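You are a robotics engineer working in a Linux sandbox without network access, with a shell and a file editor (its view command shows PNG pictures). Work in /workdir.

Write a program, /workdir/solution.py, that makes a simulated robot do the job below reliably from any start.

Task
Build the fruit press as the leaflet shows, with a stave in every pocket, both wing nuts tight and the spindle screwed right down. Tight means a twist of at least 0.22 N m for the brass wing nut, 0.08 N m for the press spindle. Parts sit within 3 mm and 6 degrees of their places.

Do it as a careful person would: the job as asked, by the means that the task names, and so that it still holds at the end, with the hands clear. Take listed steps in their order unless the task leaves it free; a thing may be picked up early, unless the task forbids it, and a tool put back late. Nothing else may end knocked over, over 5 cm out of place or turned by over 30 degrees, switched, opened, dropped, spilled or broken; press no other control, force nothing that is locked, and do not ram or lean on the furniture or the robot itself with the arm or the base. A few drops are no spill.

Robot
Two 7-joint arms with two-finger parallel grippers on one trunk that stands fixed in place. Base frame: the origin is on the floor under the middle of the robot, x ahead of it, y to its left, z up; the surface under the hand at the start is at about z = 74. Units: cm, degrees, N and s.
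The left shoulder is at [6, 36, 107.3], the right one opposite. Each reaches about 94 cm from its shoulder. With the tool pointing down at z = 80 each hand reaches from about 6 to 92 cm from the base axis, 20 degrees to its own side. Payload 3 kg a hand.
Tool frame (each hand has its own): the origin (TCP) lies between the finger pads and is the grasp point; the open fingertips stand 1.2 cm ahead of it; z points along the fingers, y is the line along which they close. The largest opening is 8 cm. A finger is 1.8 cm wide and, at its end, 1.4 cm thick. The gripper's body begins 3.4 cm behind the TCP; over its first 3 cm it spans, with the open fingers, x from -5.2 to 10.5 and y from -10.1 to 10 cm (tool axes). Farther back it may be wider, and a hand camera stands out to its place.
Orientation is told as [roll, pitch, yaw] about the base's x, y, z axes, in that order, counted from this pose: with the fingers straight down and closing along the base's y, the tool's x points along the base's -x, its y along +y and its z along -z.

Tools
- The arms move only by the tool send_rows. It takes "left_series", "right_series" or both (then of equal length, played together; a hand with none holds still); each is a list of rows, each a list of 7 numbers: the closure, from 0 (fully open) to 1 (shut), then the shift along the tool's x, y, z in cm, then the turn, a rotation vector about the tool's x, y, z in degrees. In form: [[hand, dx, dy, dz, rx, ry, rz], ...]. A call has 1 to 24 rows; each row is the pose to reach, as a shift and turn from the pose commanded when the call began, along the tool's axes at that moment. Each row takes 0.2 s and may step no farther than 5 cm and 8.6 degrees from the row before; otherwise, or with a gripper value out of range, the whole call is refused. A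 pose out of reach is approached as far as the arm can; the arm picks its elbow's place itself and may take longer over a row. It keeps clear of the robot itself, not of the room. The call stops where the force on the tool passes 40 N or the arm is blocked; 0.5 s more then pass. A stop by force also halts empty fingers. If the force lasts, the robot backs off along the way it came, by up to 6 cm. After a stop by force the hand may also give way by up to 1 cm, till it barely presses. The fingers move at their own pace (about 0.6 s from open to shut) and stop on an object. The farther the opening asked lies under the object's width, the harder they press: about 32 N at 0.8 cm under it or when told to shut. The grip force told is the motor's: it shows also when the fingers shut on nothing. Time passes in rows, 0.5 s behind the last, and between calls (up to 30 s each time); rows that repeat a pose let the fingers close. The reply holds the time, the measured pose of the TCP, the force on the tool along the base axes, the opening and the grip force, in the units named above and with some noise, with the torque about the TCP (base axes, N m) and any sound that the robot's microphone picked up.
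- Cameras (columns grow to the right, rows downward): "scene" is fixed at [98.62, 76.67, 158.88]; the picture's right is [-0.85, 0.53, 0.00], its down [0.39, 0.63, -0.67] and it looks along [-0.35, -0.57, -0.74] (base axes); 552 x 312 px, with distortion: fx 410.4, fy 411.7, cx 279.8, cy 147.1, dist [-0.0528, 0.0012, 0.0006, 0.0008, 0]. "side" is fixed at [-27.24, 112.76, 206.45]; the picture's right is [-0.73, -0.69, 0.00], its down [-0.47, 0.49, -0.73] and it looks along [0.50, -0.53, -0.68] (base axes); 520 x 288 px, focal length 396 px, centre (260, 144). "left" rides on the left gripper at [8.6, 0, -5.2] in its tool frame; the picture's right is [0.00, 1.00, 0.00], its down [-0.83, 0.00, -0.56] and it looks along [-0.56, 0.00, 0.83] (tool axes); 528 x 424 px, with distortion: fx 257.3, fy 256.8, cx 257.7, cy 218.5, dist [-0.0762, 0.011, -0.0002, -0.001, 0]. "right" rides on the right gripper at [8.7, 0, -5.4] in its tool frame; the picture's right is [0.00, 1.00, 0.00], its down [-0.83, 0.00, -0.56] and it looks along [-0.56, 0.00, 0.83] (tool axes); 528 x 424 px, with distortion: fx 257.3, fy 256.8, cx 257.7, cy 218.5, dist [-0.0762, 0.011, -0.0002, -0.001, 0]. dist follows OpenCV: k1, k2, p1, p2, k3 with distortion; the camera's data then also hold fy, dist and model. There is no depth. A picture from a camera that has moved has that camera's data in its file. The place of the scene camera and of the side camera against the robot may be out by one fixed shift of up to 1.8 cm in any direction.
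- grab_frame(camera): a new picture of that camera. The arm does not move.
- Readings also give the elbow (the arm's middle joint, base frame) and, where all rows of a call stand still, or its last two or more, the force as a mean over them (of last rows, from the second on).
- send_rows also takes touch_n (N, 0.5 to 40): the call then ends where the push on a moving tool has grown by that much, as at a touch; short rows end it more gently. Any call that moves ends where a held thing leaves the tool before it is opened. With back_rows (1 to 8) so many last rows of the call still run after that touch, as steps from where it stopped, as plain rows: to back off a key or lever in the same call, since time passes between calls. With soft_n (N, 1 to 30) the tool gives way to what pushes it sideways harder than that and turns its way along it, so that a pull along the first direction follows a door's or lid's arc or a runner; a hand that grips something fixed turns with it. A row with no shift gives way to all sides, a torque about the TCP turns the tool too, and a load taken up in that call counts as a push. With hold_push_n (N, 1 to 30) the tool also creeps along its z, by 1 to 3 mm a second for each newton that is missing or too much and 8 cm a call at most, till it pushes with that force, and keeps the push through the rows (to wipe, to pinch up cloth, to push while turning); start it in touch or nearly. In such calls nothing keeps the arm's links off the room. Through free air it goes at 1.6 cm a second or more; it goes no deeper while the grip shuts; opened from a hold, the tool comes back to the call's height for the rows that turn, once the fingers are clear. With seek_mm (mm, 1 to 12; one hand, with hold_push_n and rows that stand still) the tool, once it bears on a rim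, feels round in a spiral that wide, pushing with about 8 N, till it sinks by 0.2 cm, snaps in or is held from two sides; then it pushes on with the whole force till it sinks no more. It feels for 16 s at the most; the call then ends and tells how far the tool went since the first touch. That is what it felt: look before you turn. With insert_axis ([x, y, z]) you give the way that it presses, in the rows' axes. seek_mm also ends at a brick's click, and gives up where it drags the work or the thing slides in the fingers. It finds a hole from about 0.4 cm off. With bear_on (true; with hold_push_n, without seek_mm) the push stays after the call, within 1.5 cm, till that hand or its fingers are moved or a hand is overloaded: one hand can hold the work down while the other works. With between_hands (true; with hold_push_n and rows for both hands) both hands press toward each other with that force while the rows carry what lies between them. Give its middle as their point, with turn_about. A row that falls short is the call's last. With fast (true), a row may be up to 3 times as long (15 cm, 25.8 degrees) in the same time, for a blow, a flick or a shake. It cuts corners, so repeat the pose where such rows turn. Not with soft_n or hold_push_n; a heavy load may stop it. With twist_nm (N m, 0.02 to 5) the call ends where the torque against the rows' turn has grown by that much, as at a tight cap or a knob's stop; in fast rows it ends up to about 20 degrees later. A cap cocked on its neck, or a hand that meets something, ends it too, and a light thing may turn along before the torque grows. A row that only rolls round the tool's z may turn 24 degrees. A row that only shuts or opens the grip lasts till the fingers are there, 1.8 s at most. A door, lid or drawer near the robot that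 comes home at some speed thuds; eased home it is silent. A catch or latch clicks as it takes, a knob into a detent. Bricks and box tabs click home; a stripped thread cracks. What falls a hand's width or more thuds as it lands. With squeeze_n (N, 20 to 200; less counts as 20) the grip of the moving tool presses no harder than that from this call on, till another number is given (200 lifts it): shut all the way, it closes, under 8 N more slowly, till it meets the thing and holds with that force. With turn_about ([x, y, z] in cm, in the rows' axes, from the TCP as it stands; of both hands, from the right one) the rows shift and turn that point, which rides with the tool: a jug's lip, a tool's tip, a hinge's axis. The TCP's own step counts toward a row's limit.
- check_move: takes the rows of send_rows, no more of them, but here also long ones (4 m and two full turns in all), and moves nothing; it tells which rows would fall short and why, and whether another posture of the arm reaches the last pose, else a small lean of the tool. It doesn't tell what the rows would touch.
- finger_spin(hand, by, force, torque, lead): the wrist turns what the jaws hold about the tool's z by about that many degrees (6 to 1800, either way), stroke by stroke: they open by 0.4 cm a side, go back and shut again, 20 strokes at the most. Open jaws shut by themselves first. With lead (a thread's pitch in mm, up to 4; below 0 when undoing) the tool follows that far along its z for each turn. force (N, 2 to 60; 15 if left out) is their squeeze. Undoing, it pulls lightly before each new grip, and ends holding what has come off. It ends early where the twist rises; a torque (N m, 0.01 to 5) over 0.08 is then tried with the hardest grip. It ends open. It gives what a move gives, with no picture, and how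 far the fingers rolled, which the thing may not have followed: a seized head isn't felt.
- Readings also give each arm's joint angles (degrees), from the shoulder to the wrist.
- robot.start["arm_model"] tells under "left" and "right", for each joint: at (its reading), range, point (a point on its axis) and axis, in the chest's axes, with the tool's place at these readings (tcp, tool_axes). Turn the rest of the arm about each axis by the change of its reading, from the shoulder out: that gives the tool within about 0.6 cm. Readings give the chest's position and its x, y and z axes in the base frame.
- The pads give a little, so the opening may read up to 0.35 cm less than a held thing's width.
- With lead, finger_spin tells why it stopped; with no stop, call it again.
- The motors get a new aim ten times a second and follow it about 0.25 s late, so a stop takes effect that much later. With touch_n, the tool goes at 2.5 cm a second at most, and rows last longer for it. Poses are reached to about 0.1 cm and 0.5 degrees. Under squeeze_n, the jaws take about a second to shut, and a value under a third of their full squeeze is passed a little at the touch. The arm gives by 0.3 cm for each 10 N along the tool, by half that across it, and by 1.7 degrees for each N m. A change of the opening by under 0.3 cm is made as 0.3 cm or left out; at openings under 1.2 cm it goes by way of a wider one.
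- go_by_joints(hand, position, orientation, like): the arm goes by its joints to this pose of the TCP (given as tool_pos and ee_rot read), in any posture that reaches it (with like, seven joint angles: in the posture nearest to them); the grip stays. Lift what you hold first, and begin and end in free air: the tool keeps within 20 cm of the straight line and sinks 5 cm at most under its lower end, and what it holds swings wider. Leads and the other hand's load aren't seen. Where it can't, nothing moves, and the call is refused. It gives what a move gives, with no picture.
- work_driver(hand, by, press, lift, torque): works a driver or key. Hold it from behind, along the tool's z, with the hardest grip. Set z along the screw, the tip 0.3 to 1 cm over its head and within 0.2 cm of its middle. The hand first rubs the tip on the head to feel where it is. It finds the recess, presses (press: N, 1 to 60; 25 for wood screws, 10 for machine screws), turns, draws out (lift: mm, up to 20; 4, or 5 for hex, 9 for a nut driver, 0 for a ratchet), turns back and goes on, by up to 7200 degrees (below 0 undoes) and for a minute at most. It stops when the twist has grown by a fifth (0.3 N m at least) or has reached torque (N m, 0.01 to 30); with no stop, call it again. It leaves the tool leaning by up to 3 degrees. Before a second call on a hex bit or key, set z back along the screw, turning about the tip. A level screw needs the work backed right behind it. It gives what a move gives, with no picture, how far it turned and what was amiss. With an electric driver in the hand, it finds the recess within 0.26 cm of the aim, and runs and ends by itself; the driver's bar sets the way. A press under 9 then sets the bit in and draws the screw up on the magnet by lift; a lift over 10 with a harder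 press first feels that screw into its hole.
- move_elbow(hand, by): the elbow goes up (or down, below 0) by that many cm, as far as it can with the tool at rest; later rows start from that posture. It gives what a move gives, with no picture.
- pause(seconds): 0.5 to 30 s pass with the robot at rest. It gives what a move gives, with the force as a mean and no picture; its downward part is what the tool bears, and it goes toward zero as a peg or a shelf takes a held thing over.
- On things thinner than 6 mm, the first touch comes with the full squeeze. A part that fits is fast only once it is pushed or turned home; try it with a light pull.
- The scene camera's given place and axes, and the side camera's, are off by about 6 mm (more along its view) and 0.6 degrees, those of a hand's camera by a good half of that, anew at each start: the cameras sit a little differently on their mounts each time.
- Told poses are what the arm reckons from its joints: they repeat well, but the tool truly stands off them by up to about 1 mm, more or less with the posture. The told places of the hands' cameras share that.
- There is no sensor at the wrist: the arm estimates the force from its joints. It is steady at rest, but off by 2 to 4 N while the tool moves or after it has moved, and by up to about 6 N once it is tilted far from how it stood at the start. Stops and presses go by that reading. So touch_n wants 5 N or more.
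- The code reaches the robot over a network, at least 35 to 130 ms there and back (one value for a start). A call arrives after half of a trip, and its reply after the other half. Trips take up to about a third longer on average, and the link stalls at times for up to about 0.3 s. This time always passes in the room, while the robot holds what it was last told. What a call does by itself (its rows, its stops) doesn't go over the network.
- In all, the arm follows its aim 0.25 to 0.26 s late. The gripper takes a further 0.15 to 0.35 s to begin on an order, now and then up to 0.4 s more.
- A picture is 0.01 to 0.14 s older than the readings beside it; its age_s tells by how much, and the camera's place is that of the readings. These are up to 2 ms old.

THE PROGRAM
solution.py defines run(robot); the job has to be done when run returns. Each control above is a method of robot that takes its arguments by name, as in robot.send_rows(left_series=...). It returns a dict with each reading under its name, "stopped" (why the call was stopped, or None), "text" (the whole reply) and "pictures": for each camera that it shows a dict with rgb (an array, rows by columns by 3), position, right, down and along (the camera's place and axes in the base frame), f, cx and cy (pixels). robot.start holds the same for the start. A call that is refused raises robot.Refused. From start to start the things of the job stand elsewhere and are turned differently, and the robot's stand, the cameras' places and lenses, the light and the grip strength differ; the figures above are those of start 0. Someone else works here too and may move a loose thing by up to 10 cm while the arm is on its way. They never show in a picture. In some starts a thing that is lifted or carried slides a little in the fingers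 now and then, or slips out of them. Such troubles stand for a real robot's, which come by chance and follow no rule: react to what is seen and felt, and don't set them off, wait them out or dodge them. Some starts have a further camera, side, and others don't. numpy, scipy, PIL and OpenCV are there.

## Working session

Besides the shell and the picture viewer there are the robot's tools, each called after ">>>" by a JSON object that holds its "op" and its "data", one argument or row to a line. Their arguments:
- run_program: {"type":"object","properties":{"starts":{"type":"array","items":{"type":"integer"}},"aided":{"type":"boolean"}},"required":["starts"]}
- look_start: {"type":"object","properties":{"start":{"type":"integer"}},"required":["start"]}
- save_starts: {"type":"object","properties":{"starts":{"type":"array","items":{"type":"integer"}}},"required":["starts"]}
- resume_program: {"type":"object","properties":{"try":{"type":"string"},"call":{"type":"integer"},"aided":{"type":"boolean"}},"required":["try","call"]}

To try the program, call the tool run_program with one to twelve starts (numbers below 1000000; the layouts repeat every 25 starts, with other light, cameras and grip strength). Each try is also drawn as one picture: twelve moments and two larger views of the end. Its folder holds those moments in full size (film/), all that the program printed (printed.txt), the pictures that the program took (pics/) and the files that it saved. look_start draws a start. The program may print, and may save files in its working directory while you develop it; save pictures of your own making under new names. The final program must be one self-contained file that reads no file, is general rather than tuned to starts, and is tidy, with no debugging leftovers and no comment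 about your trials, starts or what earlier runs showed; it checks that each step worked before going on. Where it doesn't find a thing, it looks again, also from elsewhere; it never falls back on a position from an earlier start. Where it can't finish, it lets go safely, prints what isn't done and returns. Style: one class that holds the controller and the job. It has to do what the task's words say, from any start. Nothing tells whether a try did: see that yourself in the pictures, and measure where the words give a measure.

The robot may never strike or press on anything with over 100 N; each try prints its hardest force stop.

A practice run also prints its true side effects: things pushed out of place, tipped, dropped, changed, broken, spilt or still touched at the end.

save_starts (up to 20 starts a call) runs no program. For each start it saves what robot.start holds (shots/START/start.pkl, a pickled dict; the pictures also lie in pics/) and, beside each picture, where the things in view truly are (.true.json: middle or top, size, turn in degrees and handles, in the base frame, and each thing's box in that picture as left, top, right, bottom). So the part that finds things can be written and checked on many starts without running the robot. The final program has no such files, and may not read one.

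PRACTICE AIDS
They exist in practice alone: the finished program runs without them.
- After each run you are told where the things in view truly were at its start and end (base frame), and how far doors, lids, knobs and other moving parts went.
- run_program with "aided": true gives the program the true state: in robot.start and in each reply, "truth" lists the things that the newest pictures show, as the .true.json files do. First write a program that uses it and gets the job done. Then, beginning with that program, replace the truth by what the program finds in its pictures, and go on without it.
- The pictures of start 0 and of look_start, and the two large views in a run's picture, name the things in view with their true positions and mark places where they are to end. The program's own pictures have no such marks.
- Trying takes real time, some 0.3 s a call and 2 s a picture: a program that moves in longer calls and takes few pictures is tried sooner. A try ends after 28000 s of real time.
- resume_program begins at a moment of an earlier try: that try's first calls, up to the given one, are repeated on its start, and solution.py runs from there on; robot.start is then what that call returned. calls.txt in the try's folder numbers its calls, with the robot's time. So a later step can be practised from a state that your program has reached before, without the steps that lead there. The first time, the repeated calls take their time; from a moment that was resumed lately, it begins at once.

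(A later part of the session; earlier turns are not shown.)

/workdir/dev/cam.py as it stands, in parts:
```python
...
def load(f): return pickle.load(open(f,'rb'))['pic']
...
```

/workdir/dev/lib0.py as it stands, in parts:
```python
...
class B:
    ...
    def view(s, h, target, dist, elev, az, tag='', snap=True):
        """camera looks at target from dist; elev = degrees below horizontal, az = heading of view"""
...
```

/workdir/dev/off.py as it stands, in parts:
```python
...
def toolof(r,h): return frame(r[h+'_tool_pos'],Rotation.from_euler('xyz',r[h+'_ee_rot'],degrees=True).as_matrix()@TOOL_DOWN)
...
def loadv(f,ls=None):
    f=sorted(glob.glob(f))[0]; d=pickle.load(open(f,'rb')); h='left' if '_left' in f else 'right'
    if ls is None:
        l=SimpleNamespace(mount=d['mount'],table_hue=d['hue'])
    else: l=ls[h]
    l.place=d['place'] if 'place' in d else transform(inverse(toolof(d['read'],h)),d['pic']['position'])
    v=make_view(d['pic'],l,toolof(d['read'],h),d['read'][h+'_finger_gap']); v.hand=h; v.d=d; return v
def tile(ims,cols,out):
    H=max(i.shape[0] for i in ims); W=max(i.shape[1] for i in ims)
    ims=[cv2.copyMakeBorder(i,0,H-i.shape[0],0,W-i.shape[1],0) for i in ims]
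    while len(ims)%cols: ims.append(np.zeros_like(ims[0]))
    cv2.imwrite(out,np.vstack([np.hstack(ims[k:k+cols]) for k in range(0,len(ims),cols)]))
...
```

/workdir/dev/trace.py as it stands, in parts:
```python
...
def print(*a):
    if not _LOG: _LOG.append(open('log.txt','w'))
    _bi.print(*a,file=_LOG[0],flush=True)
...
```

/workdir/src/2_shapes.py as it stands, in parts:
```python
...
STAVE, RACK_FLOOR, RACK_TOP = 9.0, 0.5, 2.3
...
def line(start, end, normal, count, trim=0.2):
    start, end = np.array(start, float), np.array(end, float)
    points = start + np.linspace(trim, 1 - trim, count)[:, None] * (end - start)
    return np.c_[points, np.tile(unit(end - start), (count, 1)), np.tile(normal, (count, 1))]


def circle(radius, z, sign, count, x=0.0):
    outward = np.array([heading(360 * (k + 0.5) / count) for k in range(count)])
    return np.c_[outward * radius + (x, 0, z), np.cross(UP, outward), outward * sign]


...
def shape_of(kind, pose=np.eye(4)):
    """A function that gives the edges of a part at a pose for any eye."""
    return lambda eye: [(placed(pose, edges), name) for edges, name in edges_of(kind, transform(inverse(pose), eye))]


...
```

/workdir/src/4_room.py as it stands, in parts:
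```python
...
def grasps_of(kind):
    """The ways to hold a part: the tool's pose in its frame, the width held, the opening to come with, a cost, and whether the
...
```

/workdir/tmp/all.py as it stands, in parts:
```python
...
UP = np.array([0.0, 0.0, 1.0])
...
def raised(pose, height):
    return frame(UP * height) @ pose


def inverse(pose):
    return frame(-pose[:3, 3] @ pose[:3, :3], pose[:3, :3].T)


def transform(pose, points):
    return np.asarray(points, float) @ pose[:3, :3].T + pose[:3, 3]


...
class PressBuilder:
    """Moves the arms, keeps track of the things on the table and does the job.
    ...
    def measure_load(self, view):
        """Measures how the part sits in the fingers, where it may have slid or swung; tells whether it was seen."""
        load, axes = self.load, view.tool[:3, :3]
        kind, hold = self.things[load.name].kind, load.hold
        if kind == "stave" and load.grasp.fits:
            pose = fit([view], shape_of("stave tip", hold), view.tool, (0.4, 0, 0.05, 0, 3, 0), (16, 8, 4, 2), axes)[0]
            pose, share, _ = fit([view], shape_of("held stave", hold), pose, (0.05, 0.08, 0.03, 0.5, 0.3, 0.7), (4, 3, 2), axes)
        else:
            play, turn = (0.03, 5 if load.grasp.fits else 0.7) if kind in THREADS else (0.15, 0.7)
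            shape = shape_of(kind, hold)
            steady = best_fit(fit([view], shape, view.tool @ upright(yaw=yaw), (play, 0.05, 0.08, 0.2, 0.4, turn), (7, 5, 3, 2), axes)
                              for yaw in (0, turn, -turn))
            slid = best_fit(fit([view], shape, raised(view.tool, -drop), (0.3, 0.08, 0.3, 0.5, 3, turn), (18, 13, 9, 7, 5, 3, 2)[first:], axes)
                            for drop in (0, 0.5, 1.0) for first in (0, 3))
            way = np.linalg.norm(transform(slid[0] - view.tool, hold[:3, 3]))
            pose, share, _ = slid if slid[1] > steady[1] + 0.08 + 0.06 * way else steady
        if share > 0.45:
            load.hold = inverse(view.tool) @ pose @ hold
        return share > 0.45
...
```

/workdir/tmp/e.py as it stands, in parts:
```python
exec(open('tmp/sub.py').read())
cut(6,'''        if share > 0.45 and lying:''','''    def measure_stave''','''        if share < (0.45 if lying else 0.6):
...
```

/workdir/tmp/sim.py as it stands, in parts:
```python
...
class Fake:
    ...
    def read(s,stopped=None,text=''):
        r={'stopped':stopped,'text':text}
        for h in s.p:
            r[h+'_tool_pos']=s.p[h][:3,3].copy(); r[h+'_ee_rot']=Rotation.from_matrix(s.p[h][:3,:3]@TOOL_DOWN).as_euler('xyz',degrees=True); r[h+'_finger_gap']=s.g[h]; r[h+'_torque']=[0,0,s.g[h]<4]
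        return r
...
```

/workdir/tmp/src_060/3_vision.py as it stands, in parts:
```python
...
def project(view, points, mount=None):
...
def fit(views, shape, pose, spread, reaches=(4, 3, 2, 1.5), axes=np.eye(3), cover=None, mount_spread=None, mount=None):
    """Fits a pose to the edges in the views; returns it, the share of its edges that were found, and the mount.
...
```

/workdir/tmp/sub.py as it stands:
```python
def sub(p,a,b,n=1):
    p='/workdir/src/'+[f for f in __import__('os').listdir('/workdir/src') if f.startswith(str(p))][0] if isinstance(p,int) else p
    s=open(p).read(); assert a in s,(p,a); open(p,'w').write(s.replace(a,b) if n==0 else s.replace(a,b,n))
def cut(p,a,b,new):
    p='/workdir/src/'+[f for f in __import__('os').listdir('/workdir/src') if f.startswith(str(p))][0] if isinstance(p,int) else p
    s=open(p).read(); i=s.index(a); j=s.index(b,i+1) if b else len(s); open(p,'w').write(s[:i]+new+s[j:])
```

View /workdir/tmp/a.png

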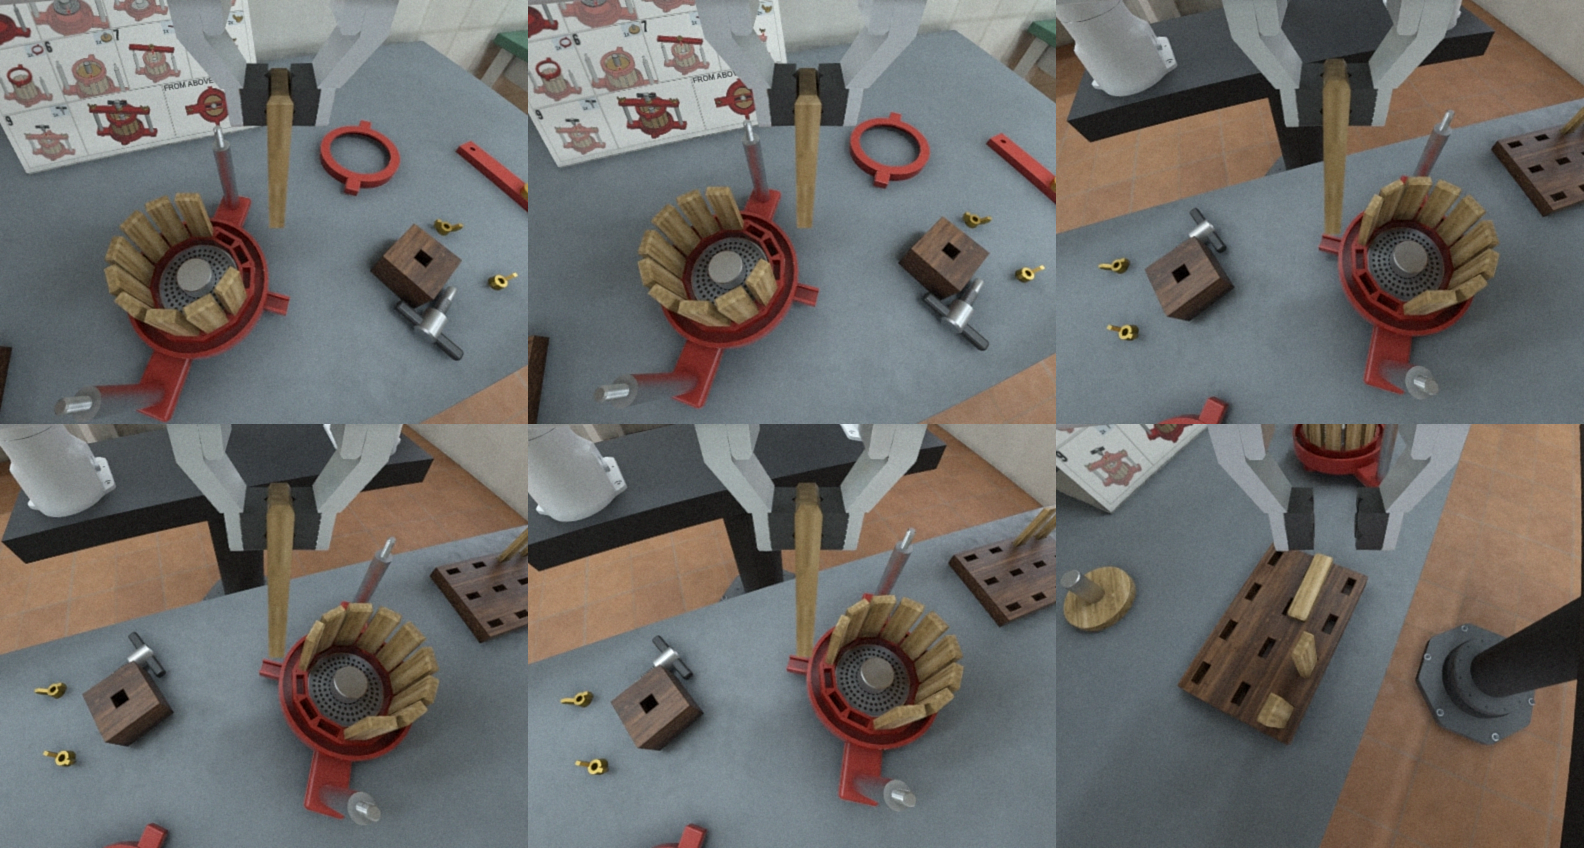

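```bash
cd /workdir; grep -n "stave tip\|held stave" -A7 src/2_shapes.py | head -60; grep -n "def shape_of" -A14 src/*.py; cat > tmp/q6.py <<'E'
# collect views of held staves with truth
exec(open('/workdir/dev/off.py').read())
out=[]
for f in sorted(g for p in ('044','045','048','049','053','057','058','059','061') for g in glob.glob(f'runs/{p}_start*/v[0-9]*.pkl')):
    try: d=pickle.load(open(f,'rb'))
    except Exception: continue
    l=d.get('load')
    if not l or not l.name.startswith('stave') or not l.grasp.fits or not d['truth']: continue
    h='left' if '_left' in f else 'right'
    if h!=l.hand: continue
    T=toolof(d['read'],h); c=min((np.array(t['centre']) for t in d['truth'] if t['name']=='beech stave'),key=lambda c:np.linalg.norm(transform(inverse(T),c)-(0,0,4.2)),default=None)
    if c is None: continue
    loc=transform(inverse(T),c)
    if np.linalg.norm(loc-(0,0,4.2))<3: out.append((f,loc,transform(l.hold,UP*4.5)))
pickle.dump(out,open('tmp/held.pkl','wb'))
A=np.array([o[1] for o in out]); print(len(A),np.median(A,0),A.std(0))
for f,loc,bel in out:
    if np.linalg.norm((loc-np.median(A,0))[[0,2]])>0.25: print(f[5:],loc.round(2),bel.round(2))
E
python3 tmp/q6.py | head -90
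```

```text
177:    if kind == "held stave":
178:        return [(outline(STAVE_CORNERS, eye), "all")] + edges_of("stave tip", eye)
179:    if kind == "stave tip":
180-        edges = outline(STAVE_CORNERS, eye, 0.06)
181-        return [(edges[(edges[:, 2] < 0.3) & (abs(edges[:, 4]) > 0.9)], "all")]
182-    if kind == "rack":
183-        return [(outline(corners(10.35, 6.55, 0) + corners(10.35, 6.55, RACK_TOP), eye, 0.25), "dark")]
184-    if kind == "spindle":
185-        handle, bar = outline(HANDLE_CORNERS, eye, 0.3, 0.25), ((-4, -0.7, HANDLE - 0.6), (4, 0.7, HANDLE + 0.6))
186-        handle = handle[abs(handle[:, 0]) > 1.5]
src/2_shapes.py:197:def shape_of(kind, pose=np.eye(4)):
src/2_shapes.py-198-    """A function that gives the edges of a part at a pose for any eye."""
src/2_shapes.py-199-    return lambda eye: [(placed(pose, edges), name) for edges, name in edges_of(kind, transform(inverse(pose), eye))]
src/2_shapes.py-200-
src/2_shapes.py-201-
src/2_shapes.py-202-def pattern_of(kind, x, y):
src/2_shapes.py-203-    """A part from above as layers: height over the table, colour class, where that is and where it is not."""
src/2_shapes.py-204-    r, ax, ay = np.hypot(x, y), abs(x), abs(y)
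src/2_shapes.py-205-    if kind == "pan":
src/2_shapes.py-206-        arms, spout = (ax > 8) & (ax < 12.5) & (ay < 1.6), (ax < 0.9) & (y > 7.8) & (y < 9.8)
src/2_shapes.py-207-        return [(4.2, "red", r < 7.3, (r > 8.6) & (r < 10) & (ay > 3) & (ax > 2)),
src/2_shapes.py-208-                (2.6, "red", arms, (ax > 9.5) & (ax < 12.5) & (ay > 2.6) & (ay < 4)),
src/2_shapes.py-209-                (3.8, "red", spout, spout[::-1, ::-1])]
src/2_shapes.py-210-    if kind == "hoop":
src/2_shapes.py-211-        lugs = (ax > 6.8) & (ax < 8.2) & (ay < 0.9)
1319 [-0.037 -0.002  4.21 ] [0.075 0.049 0.139]
044_start43/v056_left.pkl [-0.04 -0.04  4.58] [-0.06 -0.02  4.22]
044_start43/v065_left.pkl [-0.01 -0.02  5.09] [ 0.04 -0.    4.28]
044_start43/v066_left.pkl [ 0.04 -0.02  5.07] [0.29 0.02 5.07]
044_start45/v072_left.pkl [ 0.01 -0.06  4.51] [-0.05 -0.03  4.22]
044_start46/v051_left.pkl [0.05 0.02 4.49] [ 0.04 -0.01  4.24]
044_start47/v086_left.pkl [-0.04 -0.03  4.73] [ 0.07 -0.    4.18]
044_start47/v087_left.pkl [ 0.   -0.04  4.7 ] [0.19 0.01 4.7 ]
044_start48/v084_left.pkl [-0.02 -0.01  4.79] [0.02 0.02 4.16]
044_start48/v085_left.pkl [ 0.06 -0.03  4.75] [0.22 0.03 4.72]
045_start50/v054_left.pkl [-0.17 -0.09  4.72] [-0.04 -0.01  4.19]
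045_start50/v055_left.pkl [-0.12 -0.01  4.72] [0.09 0.   4.7 ]
045_start52/v053_left.pkl [0.01 0.04 4.51] [0.01 0.01 4.22]
045_start52/v056_left.pkl [0.05 0.02 4.5 ] [-0.    0.    4.29]
045_start57/v072_left.pkl [-0.22  0.    4.87] [-0.01  0.02  4.2 ]
045_start57/v073_left.pkl [-0.14 -0.04  4.86] [0.22 0.   4.87]
045_start57/v083_left.pkl [-0.09 -0.07  4.49] [0.08 0.02 4.46]
045_start60/v060_left.pkl [0.11 0.06 4.49] [ 0.02 -0.    4.2 ]
048_start56/v078_left.pkl [-0.13  0.01  4.71] [-0.01 -0.01  4.22]
048_start56/v079_left.pkl [-0.01 -0.01  4.99] [0.19 0.02 5.02]
048_start56/v085_left.pkl [-0.15  0.07  4.89] [-0.03  0.01  4.25]
048_start56/v086_left.pkl [-0.11 -0.03  4.82] [0.12 0.01 4.8 ]
048_start61/v083_left.pkl [-0.16 -0.04  4.43] [0.02 0.01 4.2 ]
048_start71/v046_left.pkl [-0.1  -0.    4.53] [-0.04 -0.    4.22]
049_start71/v042_left.pkl [-0.04  0.01  4.46] [0.03 0.   4.22]
049_start71/v075_left.pkl [-0.14 -0.01  4.48] [ 0.02 -0.01  4.19]
049_start72/v064_left.pkl [-0.27  0.07  4.02] [-0.02  0.01  4.2 ]
049_start76/v084_left.pkl [-0.01  0.05  4.48] [0.01 0.   4.2 ]
049_start77/v048_left.pkl [ 0.01 -0.03  5.27] [-0.01 -0.02  4.23]
049_start77/v049_left.pkl [-0.02 -0.11  5.28] [ 0.43 -0.01  5.26]
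049_start79/v059_left.pkl [-0.11  0.01  4.59] [-0.06 -0.02  4.27]
049_start81/v061_left.pkl [-0.02 -0.01  5.27] [-0.01 -0.01  4.17]
049_start81/v062_left.pkl [-0.   -0.04  5.19] [ 0.5  -0.02  5.2 ]
053_start80/v037_left.pkl [0.13 0.01 4.49] [0.   0.02 4.25]
053_start86/v053_left.pkl [-0.06 -0.03  4.46] [-0.02 -0.01  4.2 ]
053_start87/v050_left.pkl [ 0.06 -0.08  4.47] [ 0.04 -0.01  4.21]
053_start91/v044_left.pkl [-0.1   0.03  4.5 ] [-0.01  0.02  4.18]
053_start91/v050_left.pkl [0.08 0.01 4.51] [ 0.05 -0.02  4.25]
058_start105/v050_left.pkl [-0.12 -0.01  4.46] [-0.05  0.02  4.2 ]
058_start105/v051_left.pkl [-0.05  0.01  4.48] [ 0.03 -0.01  4.5 ]
058_start111/v068_left.pkl [-0.11 -0.03  4.45] [-0.04 -0.02  4.2 ]
058_start112/v058_left.pkl [-0.07 -0.01  4.48] [-0.03 -0.01  4.18]
058_start112/v067_left.pkl [-0.16 -0.01  4.52] [-0.02  0.01  4.18]
058_start115/v054_left.pkl [0.07 0.04 4.45] [0.   0.01 4.19]
059_start116/v062_left.pkl [-0.12  0.06  4.48] [-0.    0.    4.17]
059_start121/v068_left.pkl [-0.09  0.04  4.53] [-0.03 -0.    4.19]
059_start124/v065_left.pkl [-0.15  0.    4.56] [-0.01 -0.01  4.29]
059_start124/v066_left.pkl [-0.2   0.03  4.71] [-0.01 -0.01  4.55]
061_start127/v045_left.pkl [-0.04 -0.04  4.61] [-0.01  0.01  4.2 ]
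061_start129/v048_left.pkl [0.08 0.   4.5 ] [-0.02 -0.    4.22]
061_start129/v049_left.pkl [ 0.07 -0.05  4.5 ] [0.13 0.02 4.48]
061_start129/v073_left.pkl [0.04 0.01 4.92] [-0.03  0.02  4.21]
061_start129/v074_left.pkl [ 0.01 -0.01  4.92] [0.3 0.  4.9]
061_start130/v049_left.pkl [-0.02  0.09  5.34] [-0.01  0.01  4.21]
061_start130/v050_left.pkl [0.09 0.02 5.26] [0.44 0.01 5.23]
061_start130/v065_left.pkl [-0.03  0.06  5.31] [ 0.04 -0.02  4.24]
061_start130/v066_left.pkl [-0.08 -0.05  5.2 ] [0.5  0.   5.23]
061_start133/v048_left.pkl [0.05 0.05 4.47] [ 0.03 -0.01  4.15]
061_start133/v051_left.pkl [0.03 0.03 4.49] [ 0.03 -0.01  4.21]
061_start134/v063_left.pkl [0.26 0.03 3.75] [-0.81 -0.02  4.19]
061_start134/v064_left.pkl [0.17 0.04 3.84] [-0.68 -0.03  4.21]
061_start134/v065_left.pkl [0.17 0.04 3.84] [-0.68 -0.03  4.21]
061_start134/v066_left.pkl [0.22 0.01 3.77] [-0.67  0.02  4.25]
061_start134/v067_left.pkl [0.22 0.04 3.8 ] [-0.69  0.    4.25]
061_start134/v068_left.pkl [0.23 0.04 3.84] [-0.71  0.01  4.25]
061_start134/v069_left.pkl [ 0.24 -0.02  3.76] [-0.71  0.01  4.27]
061_start134/v070_left.pkl [0.2  0.08 3.82] [-0.73  0.01  4.28]
061_start134/v071_left.pkl [0.2  0.02 3.82] [-0.83 -0.01  4.28]
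061_start134/v072_left.pkl [0.17 0.05 3.8 ] [-0.66  0.    4.32]
061_start134/v073_left.pkl [0.17 0.06 3.75] [-0.71  0.01  4.28]
061_start134/v074_left.pkl [0.26 0.05 3.83] [-0.69  0.    4.31]
061_start134/v075_left.pkl [0.24 0.05 3.86] [-0.79  0.01  4.31]
061_start134/v076_left.pkl [0.14 0.04 3.8 ] [-0.87  0.    4.29]
061_start134/v077_left.pkl [0.18 0.01 3.82] [-0.82 -0.    4.27]
061_start134/v078_left.pkl [0.15 0.02 3.8 ] [-0.86 -0.    4.26]
061_start136/v054_left.pkl [-0.    0.03  4.48] [0.04 0.01 4.21]
061_start136/v063_left.pkl [-0.01 -0.01  4.5 ] [0.02 0.01 4.18]
```

```bash
cd /workdir; sed -n '/^def find_edges/,/^def fit/p' src/3_vision.py; cat > tmp/q7.py <<'E'
exec(open('/workdir/dev/off.py').read())
H=pickle.load(open('tmp/held.pkl','rb')); med=np.median([h[1] for h in H],0)
odd=[h for h in H if np.linalg.norm((h[1]-med)[[0,2]])>0.3]
ims=[]
for f,loc,_ in odd[::2][:14]+H[::130][:10]:
    v=loadv(f); hold=inverse(grasps_of('stave')[0].tool)
    im=cv2.resize(v.rgb[:,:,::-1].astype(np.uint8),None,fx=3,fy=3,interpolation=cv2.INTER_CUBIC)
    for x,z in ((-0.95,-0.3),(0.95,-0.3),(0.95,8.7)):
        u=(project(v,transform(v.tool,np.array([[x,0,z+loc[2]-4.2]])))[0]+.5)*3; cv2.circle(im,(int(u[0])+45,int(u[1])),3,(0,255,0),-1)
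    ims.append(im[::-1,::-1][130:760,740:900])
tile(ims,12,'tmp/a.png')
E
python3 tmp/q7.py
```

```text
def find_edges(view, edges, name, reach, mount):
    """Looks along each edge's normal for the nearest strong step: its pixel, the normal, whether there is one.

    In several colours at once, for the outline of a plain body, it takes the first strong step on the way out.
    """
    pixels = project(view, edges[:, :3], mount)
    along = project(view, edges[:, :3] + 0.02 * edges[:, 3:6], mount) - pixels
    along /= np.linalg.norm(along, axis=1)[:, None] + 1e-9
    normal = np.c_[-along[:, 1], along[:, 0]]
    normal *= np.where(((project(view, edges[:, :3] + 0.02 * edges[:, 6:], mount) - pixels) * normal).sum(1) < 0, -1, 1)[:, None]
    steps = np.arange(-reach - 2, reach + 2.01, 0.25)
    track = pixels[:, None] + steps[:, None] * normal[:, None]
    profile = sum(sample(channel(view, name), track + k * along[:, None], cv2.INTER_CUBIC) for k in (-1, 0, 1)) / 3
    slope = -4 * gaussian_filter1d(profile, 2.0, axis=1, order=1)
    if name in ("any", "all"):
        slope = abs(slope) if name == "any" else np.sqrt((slope ** 2).mean(2))
    peak = (slope >= np.roll(slope, 1, 1)) & (slope >= np.roll(slope, -1, 1)) & (abs(steps) <= reach)
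    if name == "all":
        peak &= slope > np.maximum(0.3 * (slope * peak).max(1, keepdims=True), 3.5)
        peak &= peak.cumsum(1) == 1
    row, at = np.arange(len(edges)), np.where(peak, slope * np.exp(-0.5 * (steps / reach) ** 2), -1).argmax(1).clip(1, len(steps) - 2)
    before, top, after = slope[row, at - 1], slope[row, at], slope[row, at + 1]
    offset = steps[at] + 0.125 * (before - after) / np.minimum(before - 2 * top + after, -1e-6)
    return pixels + offset[:, None] * normal, normal, peak[row, at] & (top > 2.0)


def depth_map(view, points):
    """How far the nearest of the points is in each patch of 4 x 4 pixels and its neighbours."""
    depth = np.full((view.rgb.shape[0] // 4 + 2, view.rgb.shape[1] // 4 + 2), 999, np.float32)
    ahead = (points - view.told[:3, 3]) @ view.told[:3, 2] > 2
    np.minimum.at(depth, patches(view, points[ahead]), np.linalg.norm(points[ahead] - view.told[:3, 3], axis=1))
    return cv2.erode(depth, np.ones((3, 3)))


def unobstructed(view, points, cover, margin=0.0):
    """Which of the points lie in front of the cover's, or by less than the margin behind them."""
    nearest = np.inf if cover is None else depth_map(view, cover)[patches(view, points)]
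    return np.linalg.norm(points - view.told[:3, 3], axis=-1) < nearest + margin


def patches(view, points):
    u, v = np.moveaxis(project(view, points) // 4, -1, 0).astype(int) + 1
    return v.clip(0, view.rgb.shape[0] // 4 + 1), u.clip(0, view.rgb.shape[1] // 4 + 1)


def fit(views, shape, pose, spread, reaches=(4, 3, 2, 1.5), axes=np.eye(3), cover=None, mount_spread=None, mount=None):
```

View /workdir/tmp/a.png

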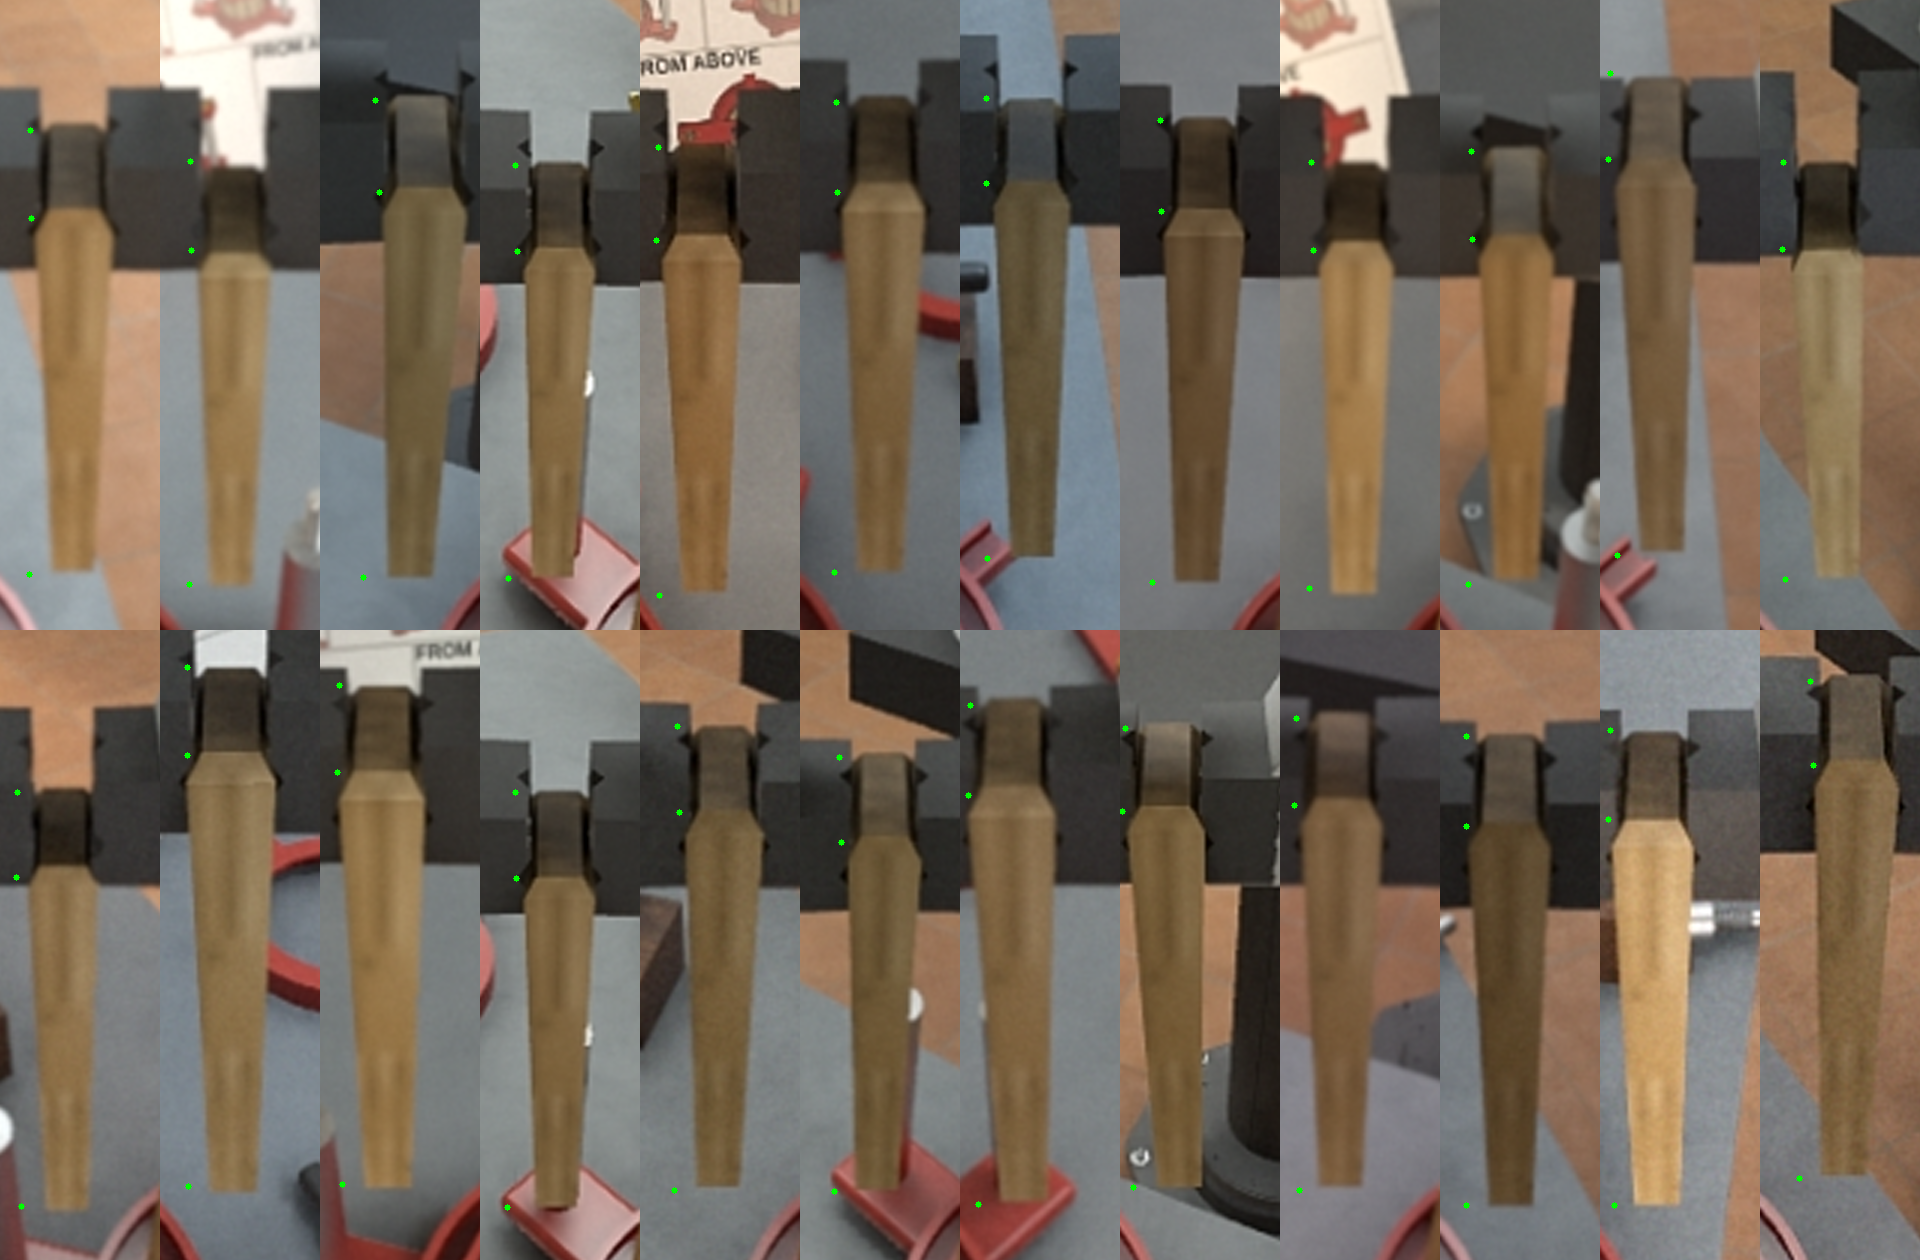

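```bash
cd /workdir; sed -n '/^def channel/,/^def /p' src/3_vision.py | head -24; python3 - <<'E'
exec(open('tmp/sub.py').read())
sub(2,'''    if kind == "stave tip":
''','''    if kind == "stave top":
        side = np.sign(eye[0])
        return [(line((0.95 * side, -0.3, STAVE), (0.95 * side, 0.3, STAVE), (-side, 0, 0), 10), "yellow")]
    if kind == "stave tip":
''')
sub(6,'''            pose = fit([view], shape_of("stave tip", hold), view.tool, (0.4, 0, 0.05, 0, 3, 0), (16, 8, 4, 2), axes)[0]
''','''            hold = inverse(load.grasp.tool)
            pose = fit([view], shape_of("stave top", hold), raised(view.tool, -0.3), (0, 0, 1, 0, 0, 0), (24, 10, 4), axes)[0]
            pose = fit([view], shape_of("stave tip", hold), pose, (0.4, 0, 0.05, 0, 3, 0), (16, 8, 4, 2), axes)[0]
''')
E
cat > tmp/q8.py <<'E'
exec(open('/workdir/dev/off.py').read())
H=pickle.load(open('tmp/held.pkl','rb')); med=np.median([h[1] for h in H],0)
S=[h for k,h in enumerate(H) if np.linalg.norm((h[1]-med)[[0,2]])>0.22 or k%3==0]
b=PressBuilder.__new__(PressBuilder); E=[]
for f,loc,_ in S:
    v=loadv(f); b.load=v.d['load']; b.things=v.d['things']; ok=b.measure_load(v); c=transform(b.load.hold,UP*4.5); e=c-loc; E.append(e)
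    if not ok or abs(e[0])>0.2 or abs(e[2])>0.22: print(f[5:],ok,loc.round(2),c.round(2),transform(b.load.hold,UP*0).round(2))
E=np.array(E); print(len(E),E.mean(0),E.std(0))
E
python3 tmp/q8.py | tail -40
```

```text
def channel(view, name):
    """A picture's brightness in one mix of colours, or in several, for finding edges."""
    if name not in view.cache:
        wood = (-1, 3, -2)
        weights = {"R": (1, 0, 0), "red": (0.8, -1.1, 0), "yellow": (0.3, 0.7, -1), "wood": wood, "grey": (0.4, 0.3, 0.3),
                   "any": (0.4, 0.3, 0.3), "dark": (-0.4, -0.3, -0.3), "all": np.c_[np.eye(3), wood]}
        view.cache[name] = view.rgb @ np.float32(weights[name])
    return view.cache[name]


def hues(view):
053_start90/v062_left.pkl True [0.1 0.  4.2] [-0.08 -0.02  4.51] [-0.12 -0.05  9.01]
053_start90/v071_left.pkl True [-0.2  -0.08  4.27] [-0.25 -0.01  4.5 ] [-0.34 -0.03  9.  ]
053_start91/v059_left.pkl True [-0.02  0.11  4.21] [-0.12  0.01  4.48] [-0.18  0.04  8.98]
053_start92/v048_left.pkl True [-0.1  -0.1   4.18] [-0.08 -0.01  4.48] [-0.14 -0.03  8.98]
053_start92/v057_left.pkl True [-0.12  0.04  4.23] [-0.21 -0.03  4.5 ] [-0.29 -0.07  9.  ]
057_start102/v045_left.pkl True [ 0.05 -0.01  4.18] [-0.05 -0.03  4.43] [-0.05 -0.04  8.93]
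057_start102/v063_left.pkl True [-0.07 -0.01  4.27] [-0.15  0.01  4.49] [-0.2   0.03  8.99]
057_start83/v049_left.pkl True [ 0.02 -0.03  4.26] [-0.08  0.01  4.5 ] [-0.12  0.03  9.  ]
057_start94/v041_left.pkl True [-0.04 -0.02  4.22] [-0.06 -0.01  4.47] [-0.07 -0.04  8.97]
057_start94/v050_left.pkl True [ 0.07 -0.04  4.16] [-0.02  0.02  4.48] [-0.04  0.01  8.98]
057_start94/v059_left.pkl True [-0.02 -0.04  4.15] [-0.16  0.    4.5 ] [-0.24 -0.02  9.  ]
057_start94/v068_left.pkl True [-0.03 -0.04  4.17] [-0.08  0.06  4.48] [-0.12  0.1   8.98]
057_start98/v038_left.pkl True [ 0.11 -0.01  4.29] [-0.11  0.01  4.5 ] [-0.16  0.02  9.  ]
057_start98/v047_left.pkl True [-0.04  0.06  4.16] [-0.14 -0.02  4.5 ] [-0.2  -0.04  8.99]
057_start98/v065_left.pkl True [-0.06  0.08  4.15] [-0.17  0.01  4.5 ] [-0.24  0.01  9.  ]
061_start126/v042_left.pkl True [ 0.07 -0.02  4.23] [-0.07  0.06  4.49] [-0.11  0.09  8.99]
061_start134/v061_left.pkl True [-0.02 -0.1   4.19] [-0.25  0.01  4.08] [-0.36  0.01  8.58]
061_start134/v063_left.pkl True [0.26 0.03 3.75] [0.18 0.   4.54] [0.23 0.   9.04]
061_start134/v064_left.pkl True [0.17 0.04 3.84] [0.48 0.05 3.61] [0.7  0.03 8.11]
061_start134/v065_left.pkl True [0.17 0.04 3.84] [0.14 0.03 4.56] [0.17 0.05 9.06]
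061_start134/v066_left.pkl True [0.22 0.01 3.77] [0.46 0.02 3.63] [0.66 0.03 8.12]
061_start134/v067_left.pkl True [0.22 0.04 3.8 ] [0.13 0.01 4.57] [0.15 0.01 9.07]
061_start134/v068_left.pkl True [0.23 0.04 3.84] [0.46 0.02 3.62] [0.67 0.01 8.11]
061_start134/v069_left.pkl True [ 0.24 -0.02  3.76] [0.17 0.02 4.56] [0.22 0.02 9.06]
061_start134/v070_left.pkl True [0.2  0.08 3.82] [0.12 0.03 4.57] [0.14 0.03 9.07]
061_start134/v071_left.pkl True [0.2  0.02 3.82] [0.1  0.01 4.52] [0.13 0.   9.02]
061_start134/v072_left.pkl True [0.17 0.05 3.8 ] [0.08 0.01 4.53] [0.1  0.01 9.03]
061_start134/v073_left.pkl True [0.17 0.06 3.75] [ 0.08 -0.    4.52] [ 0.09 -0.01  9.02]
061_start134/v074_left.pkl True [0.26 0.05 3.83] [0.09 0.03 4.54] [0.11 0.04 9.04]
061_start134/v075_left.pkl True [0.24 0.05 3.86] [0.09 0.02 4.54] [0.11 0.02 9.04]
061_start134/v076_left.pkl True [0.14 0.04 3.8 ] [ 0.07 -0.    4.5 ] [ 0.1 -0.   9. ]
061_start134/v077_left.pkl True [0.18 0.01 3.82] [ 0.07 -0.    4.49] [ 0.11 -0.    8.99]
061_start134/v078_left.pkl True [0.15 0.02 3.8 ] [0.03 0.02 4.48] [0.05 0.03 8.98]
061_start137/v042_left.pkl True [-0.06  0.02  4.22] [-0.18  0.06  4.53] [-0.26  0.09  9.03]
061_start137/v051_left.pkl True [-0.04  0.03  4.22] [-0.14  0.    4.5 ] [-0.2   0.01  9.  ]
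061_start137/v060_left.pkl True [-0.01  0.03  4.26] [-0.18  0.08  4.49] [-0.25  0.11  8.99]
061_start137/v065_left.pkl True [ 0.04 -0.03  4.2 ] [-0.16  0.01  4.48] [-0.21 -0.02  8.98]
061_start137/v068_left.pkl True [-0.01 -0.01  4.15] [-0.17  0.05  4.5 ] [-0.24  0.06  9.  ]
061_start137/v077_left.pkl True [-0.11  0.05  4.21] [-0.21  0.03  4.49] [-0.28  0.08  8.99]
495 [0.014 0.004 0.007] [0.076 0.049 0.157]
```

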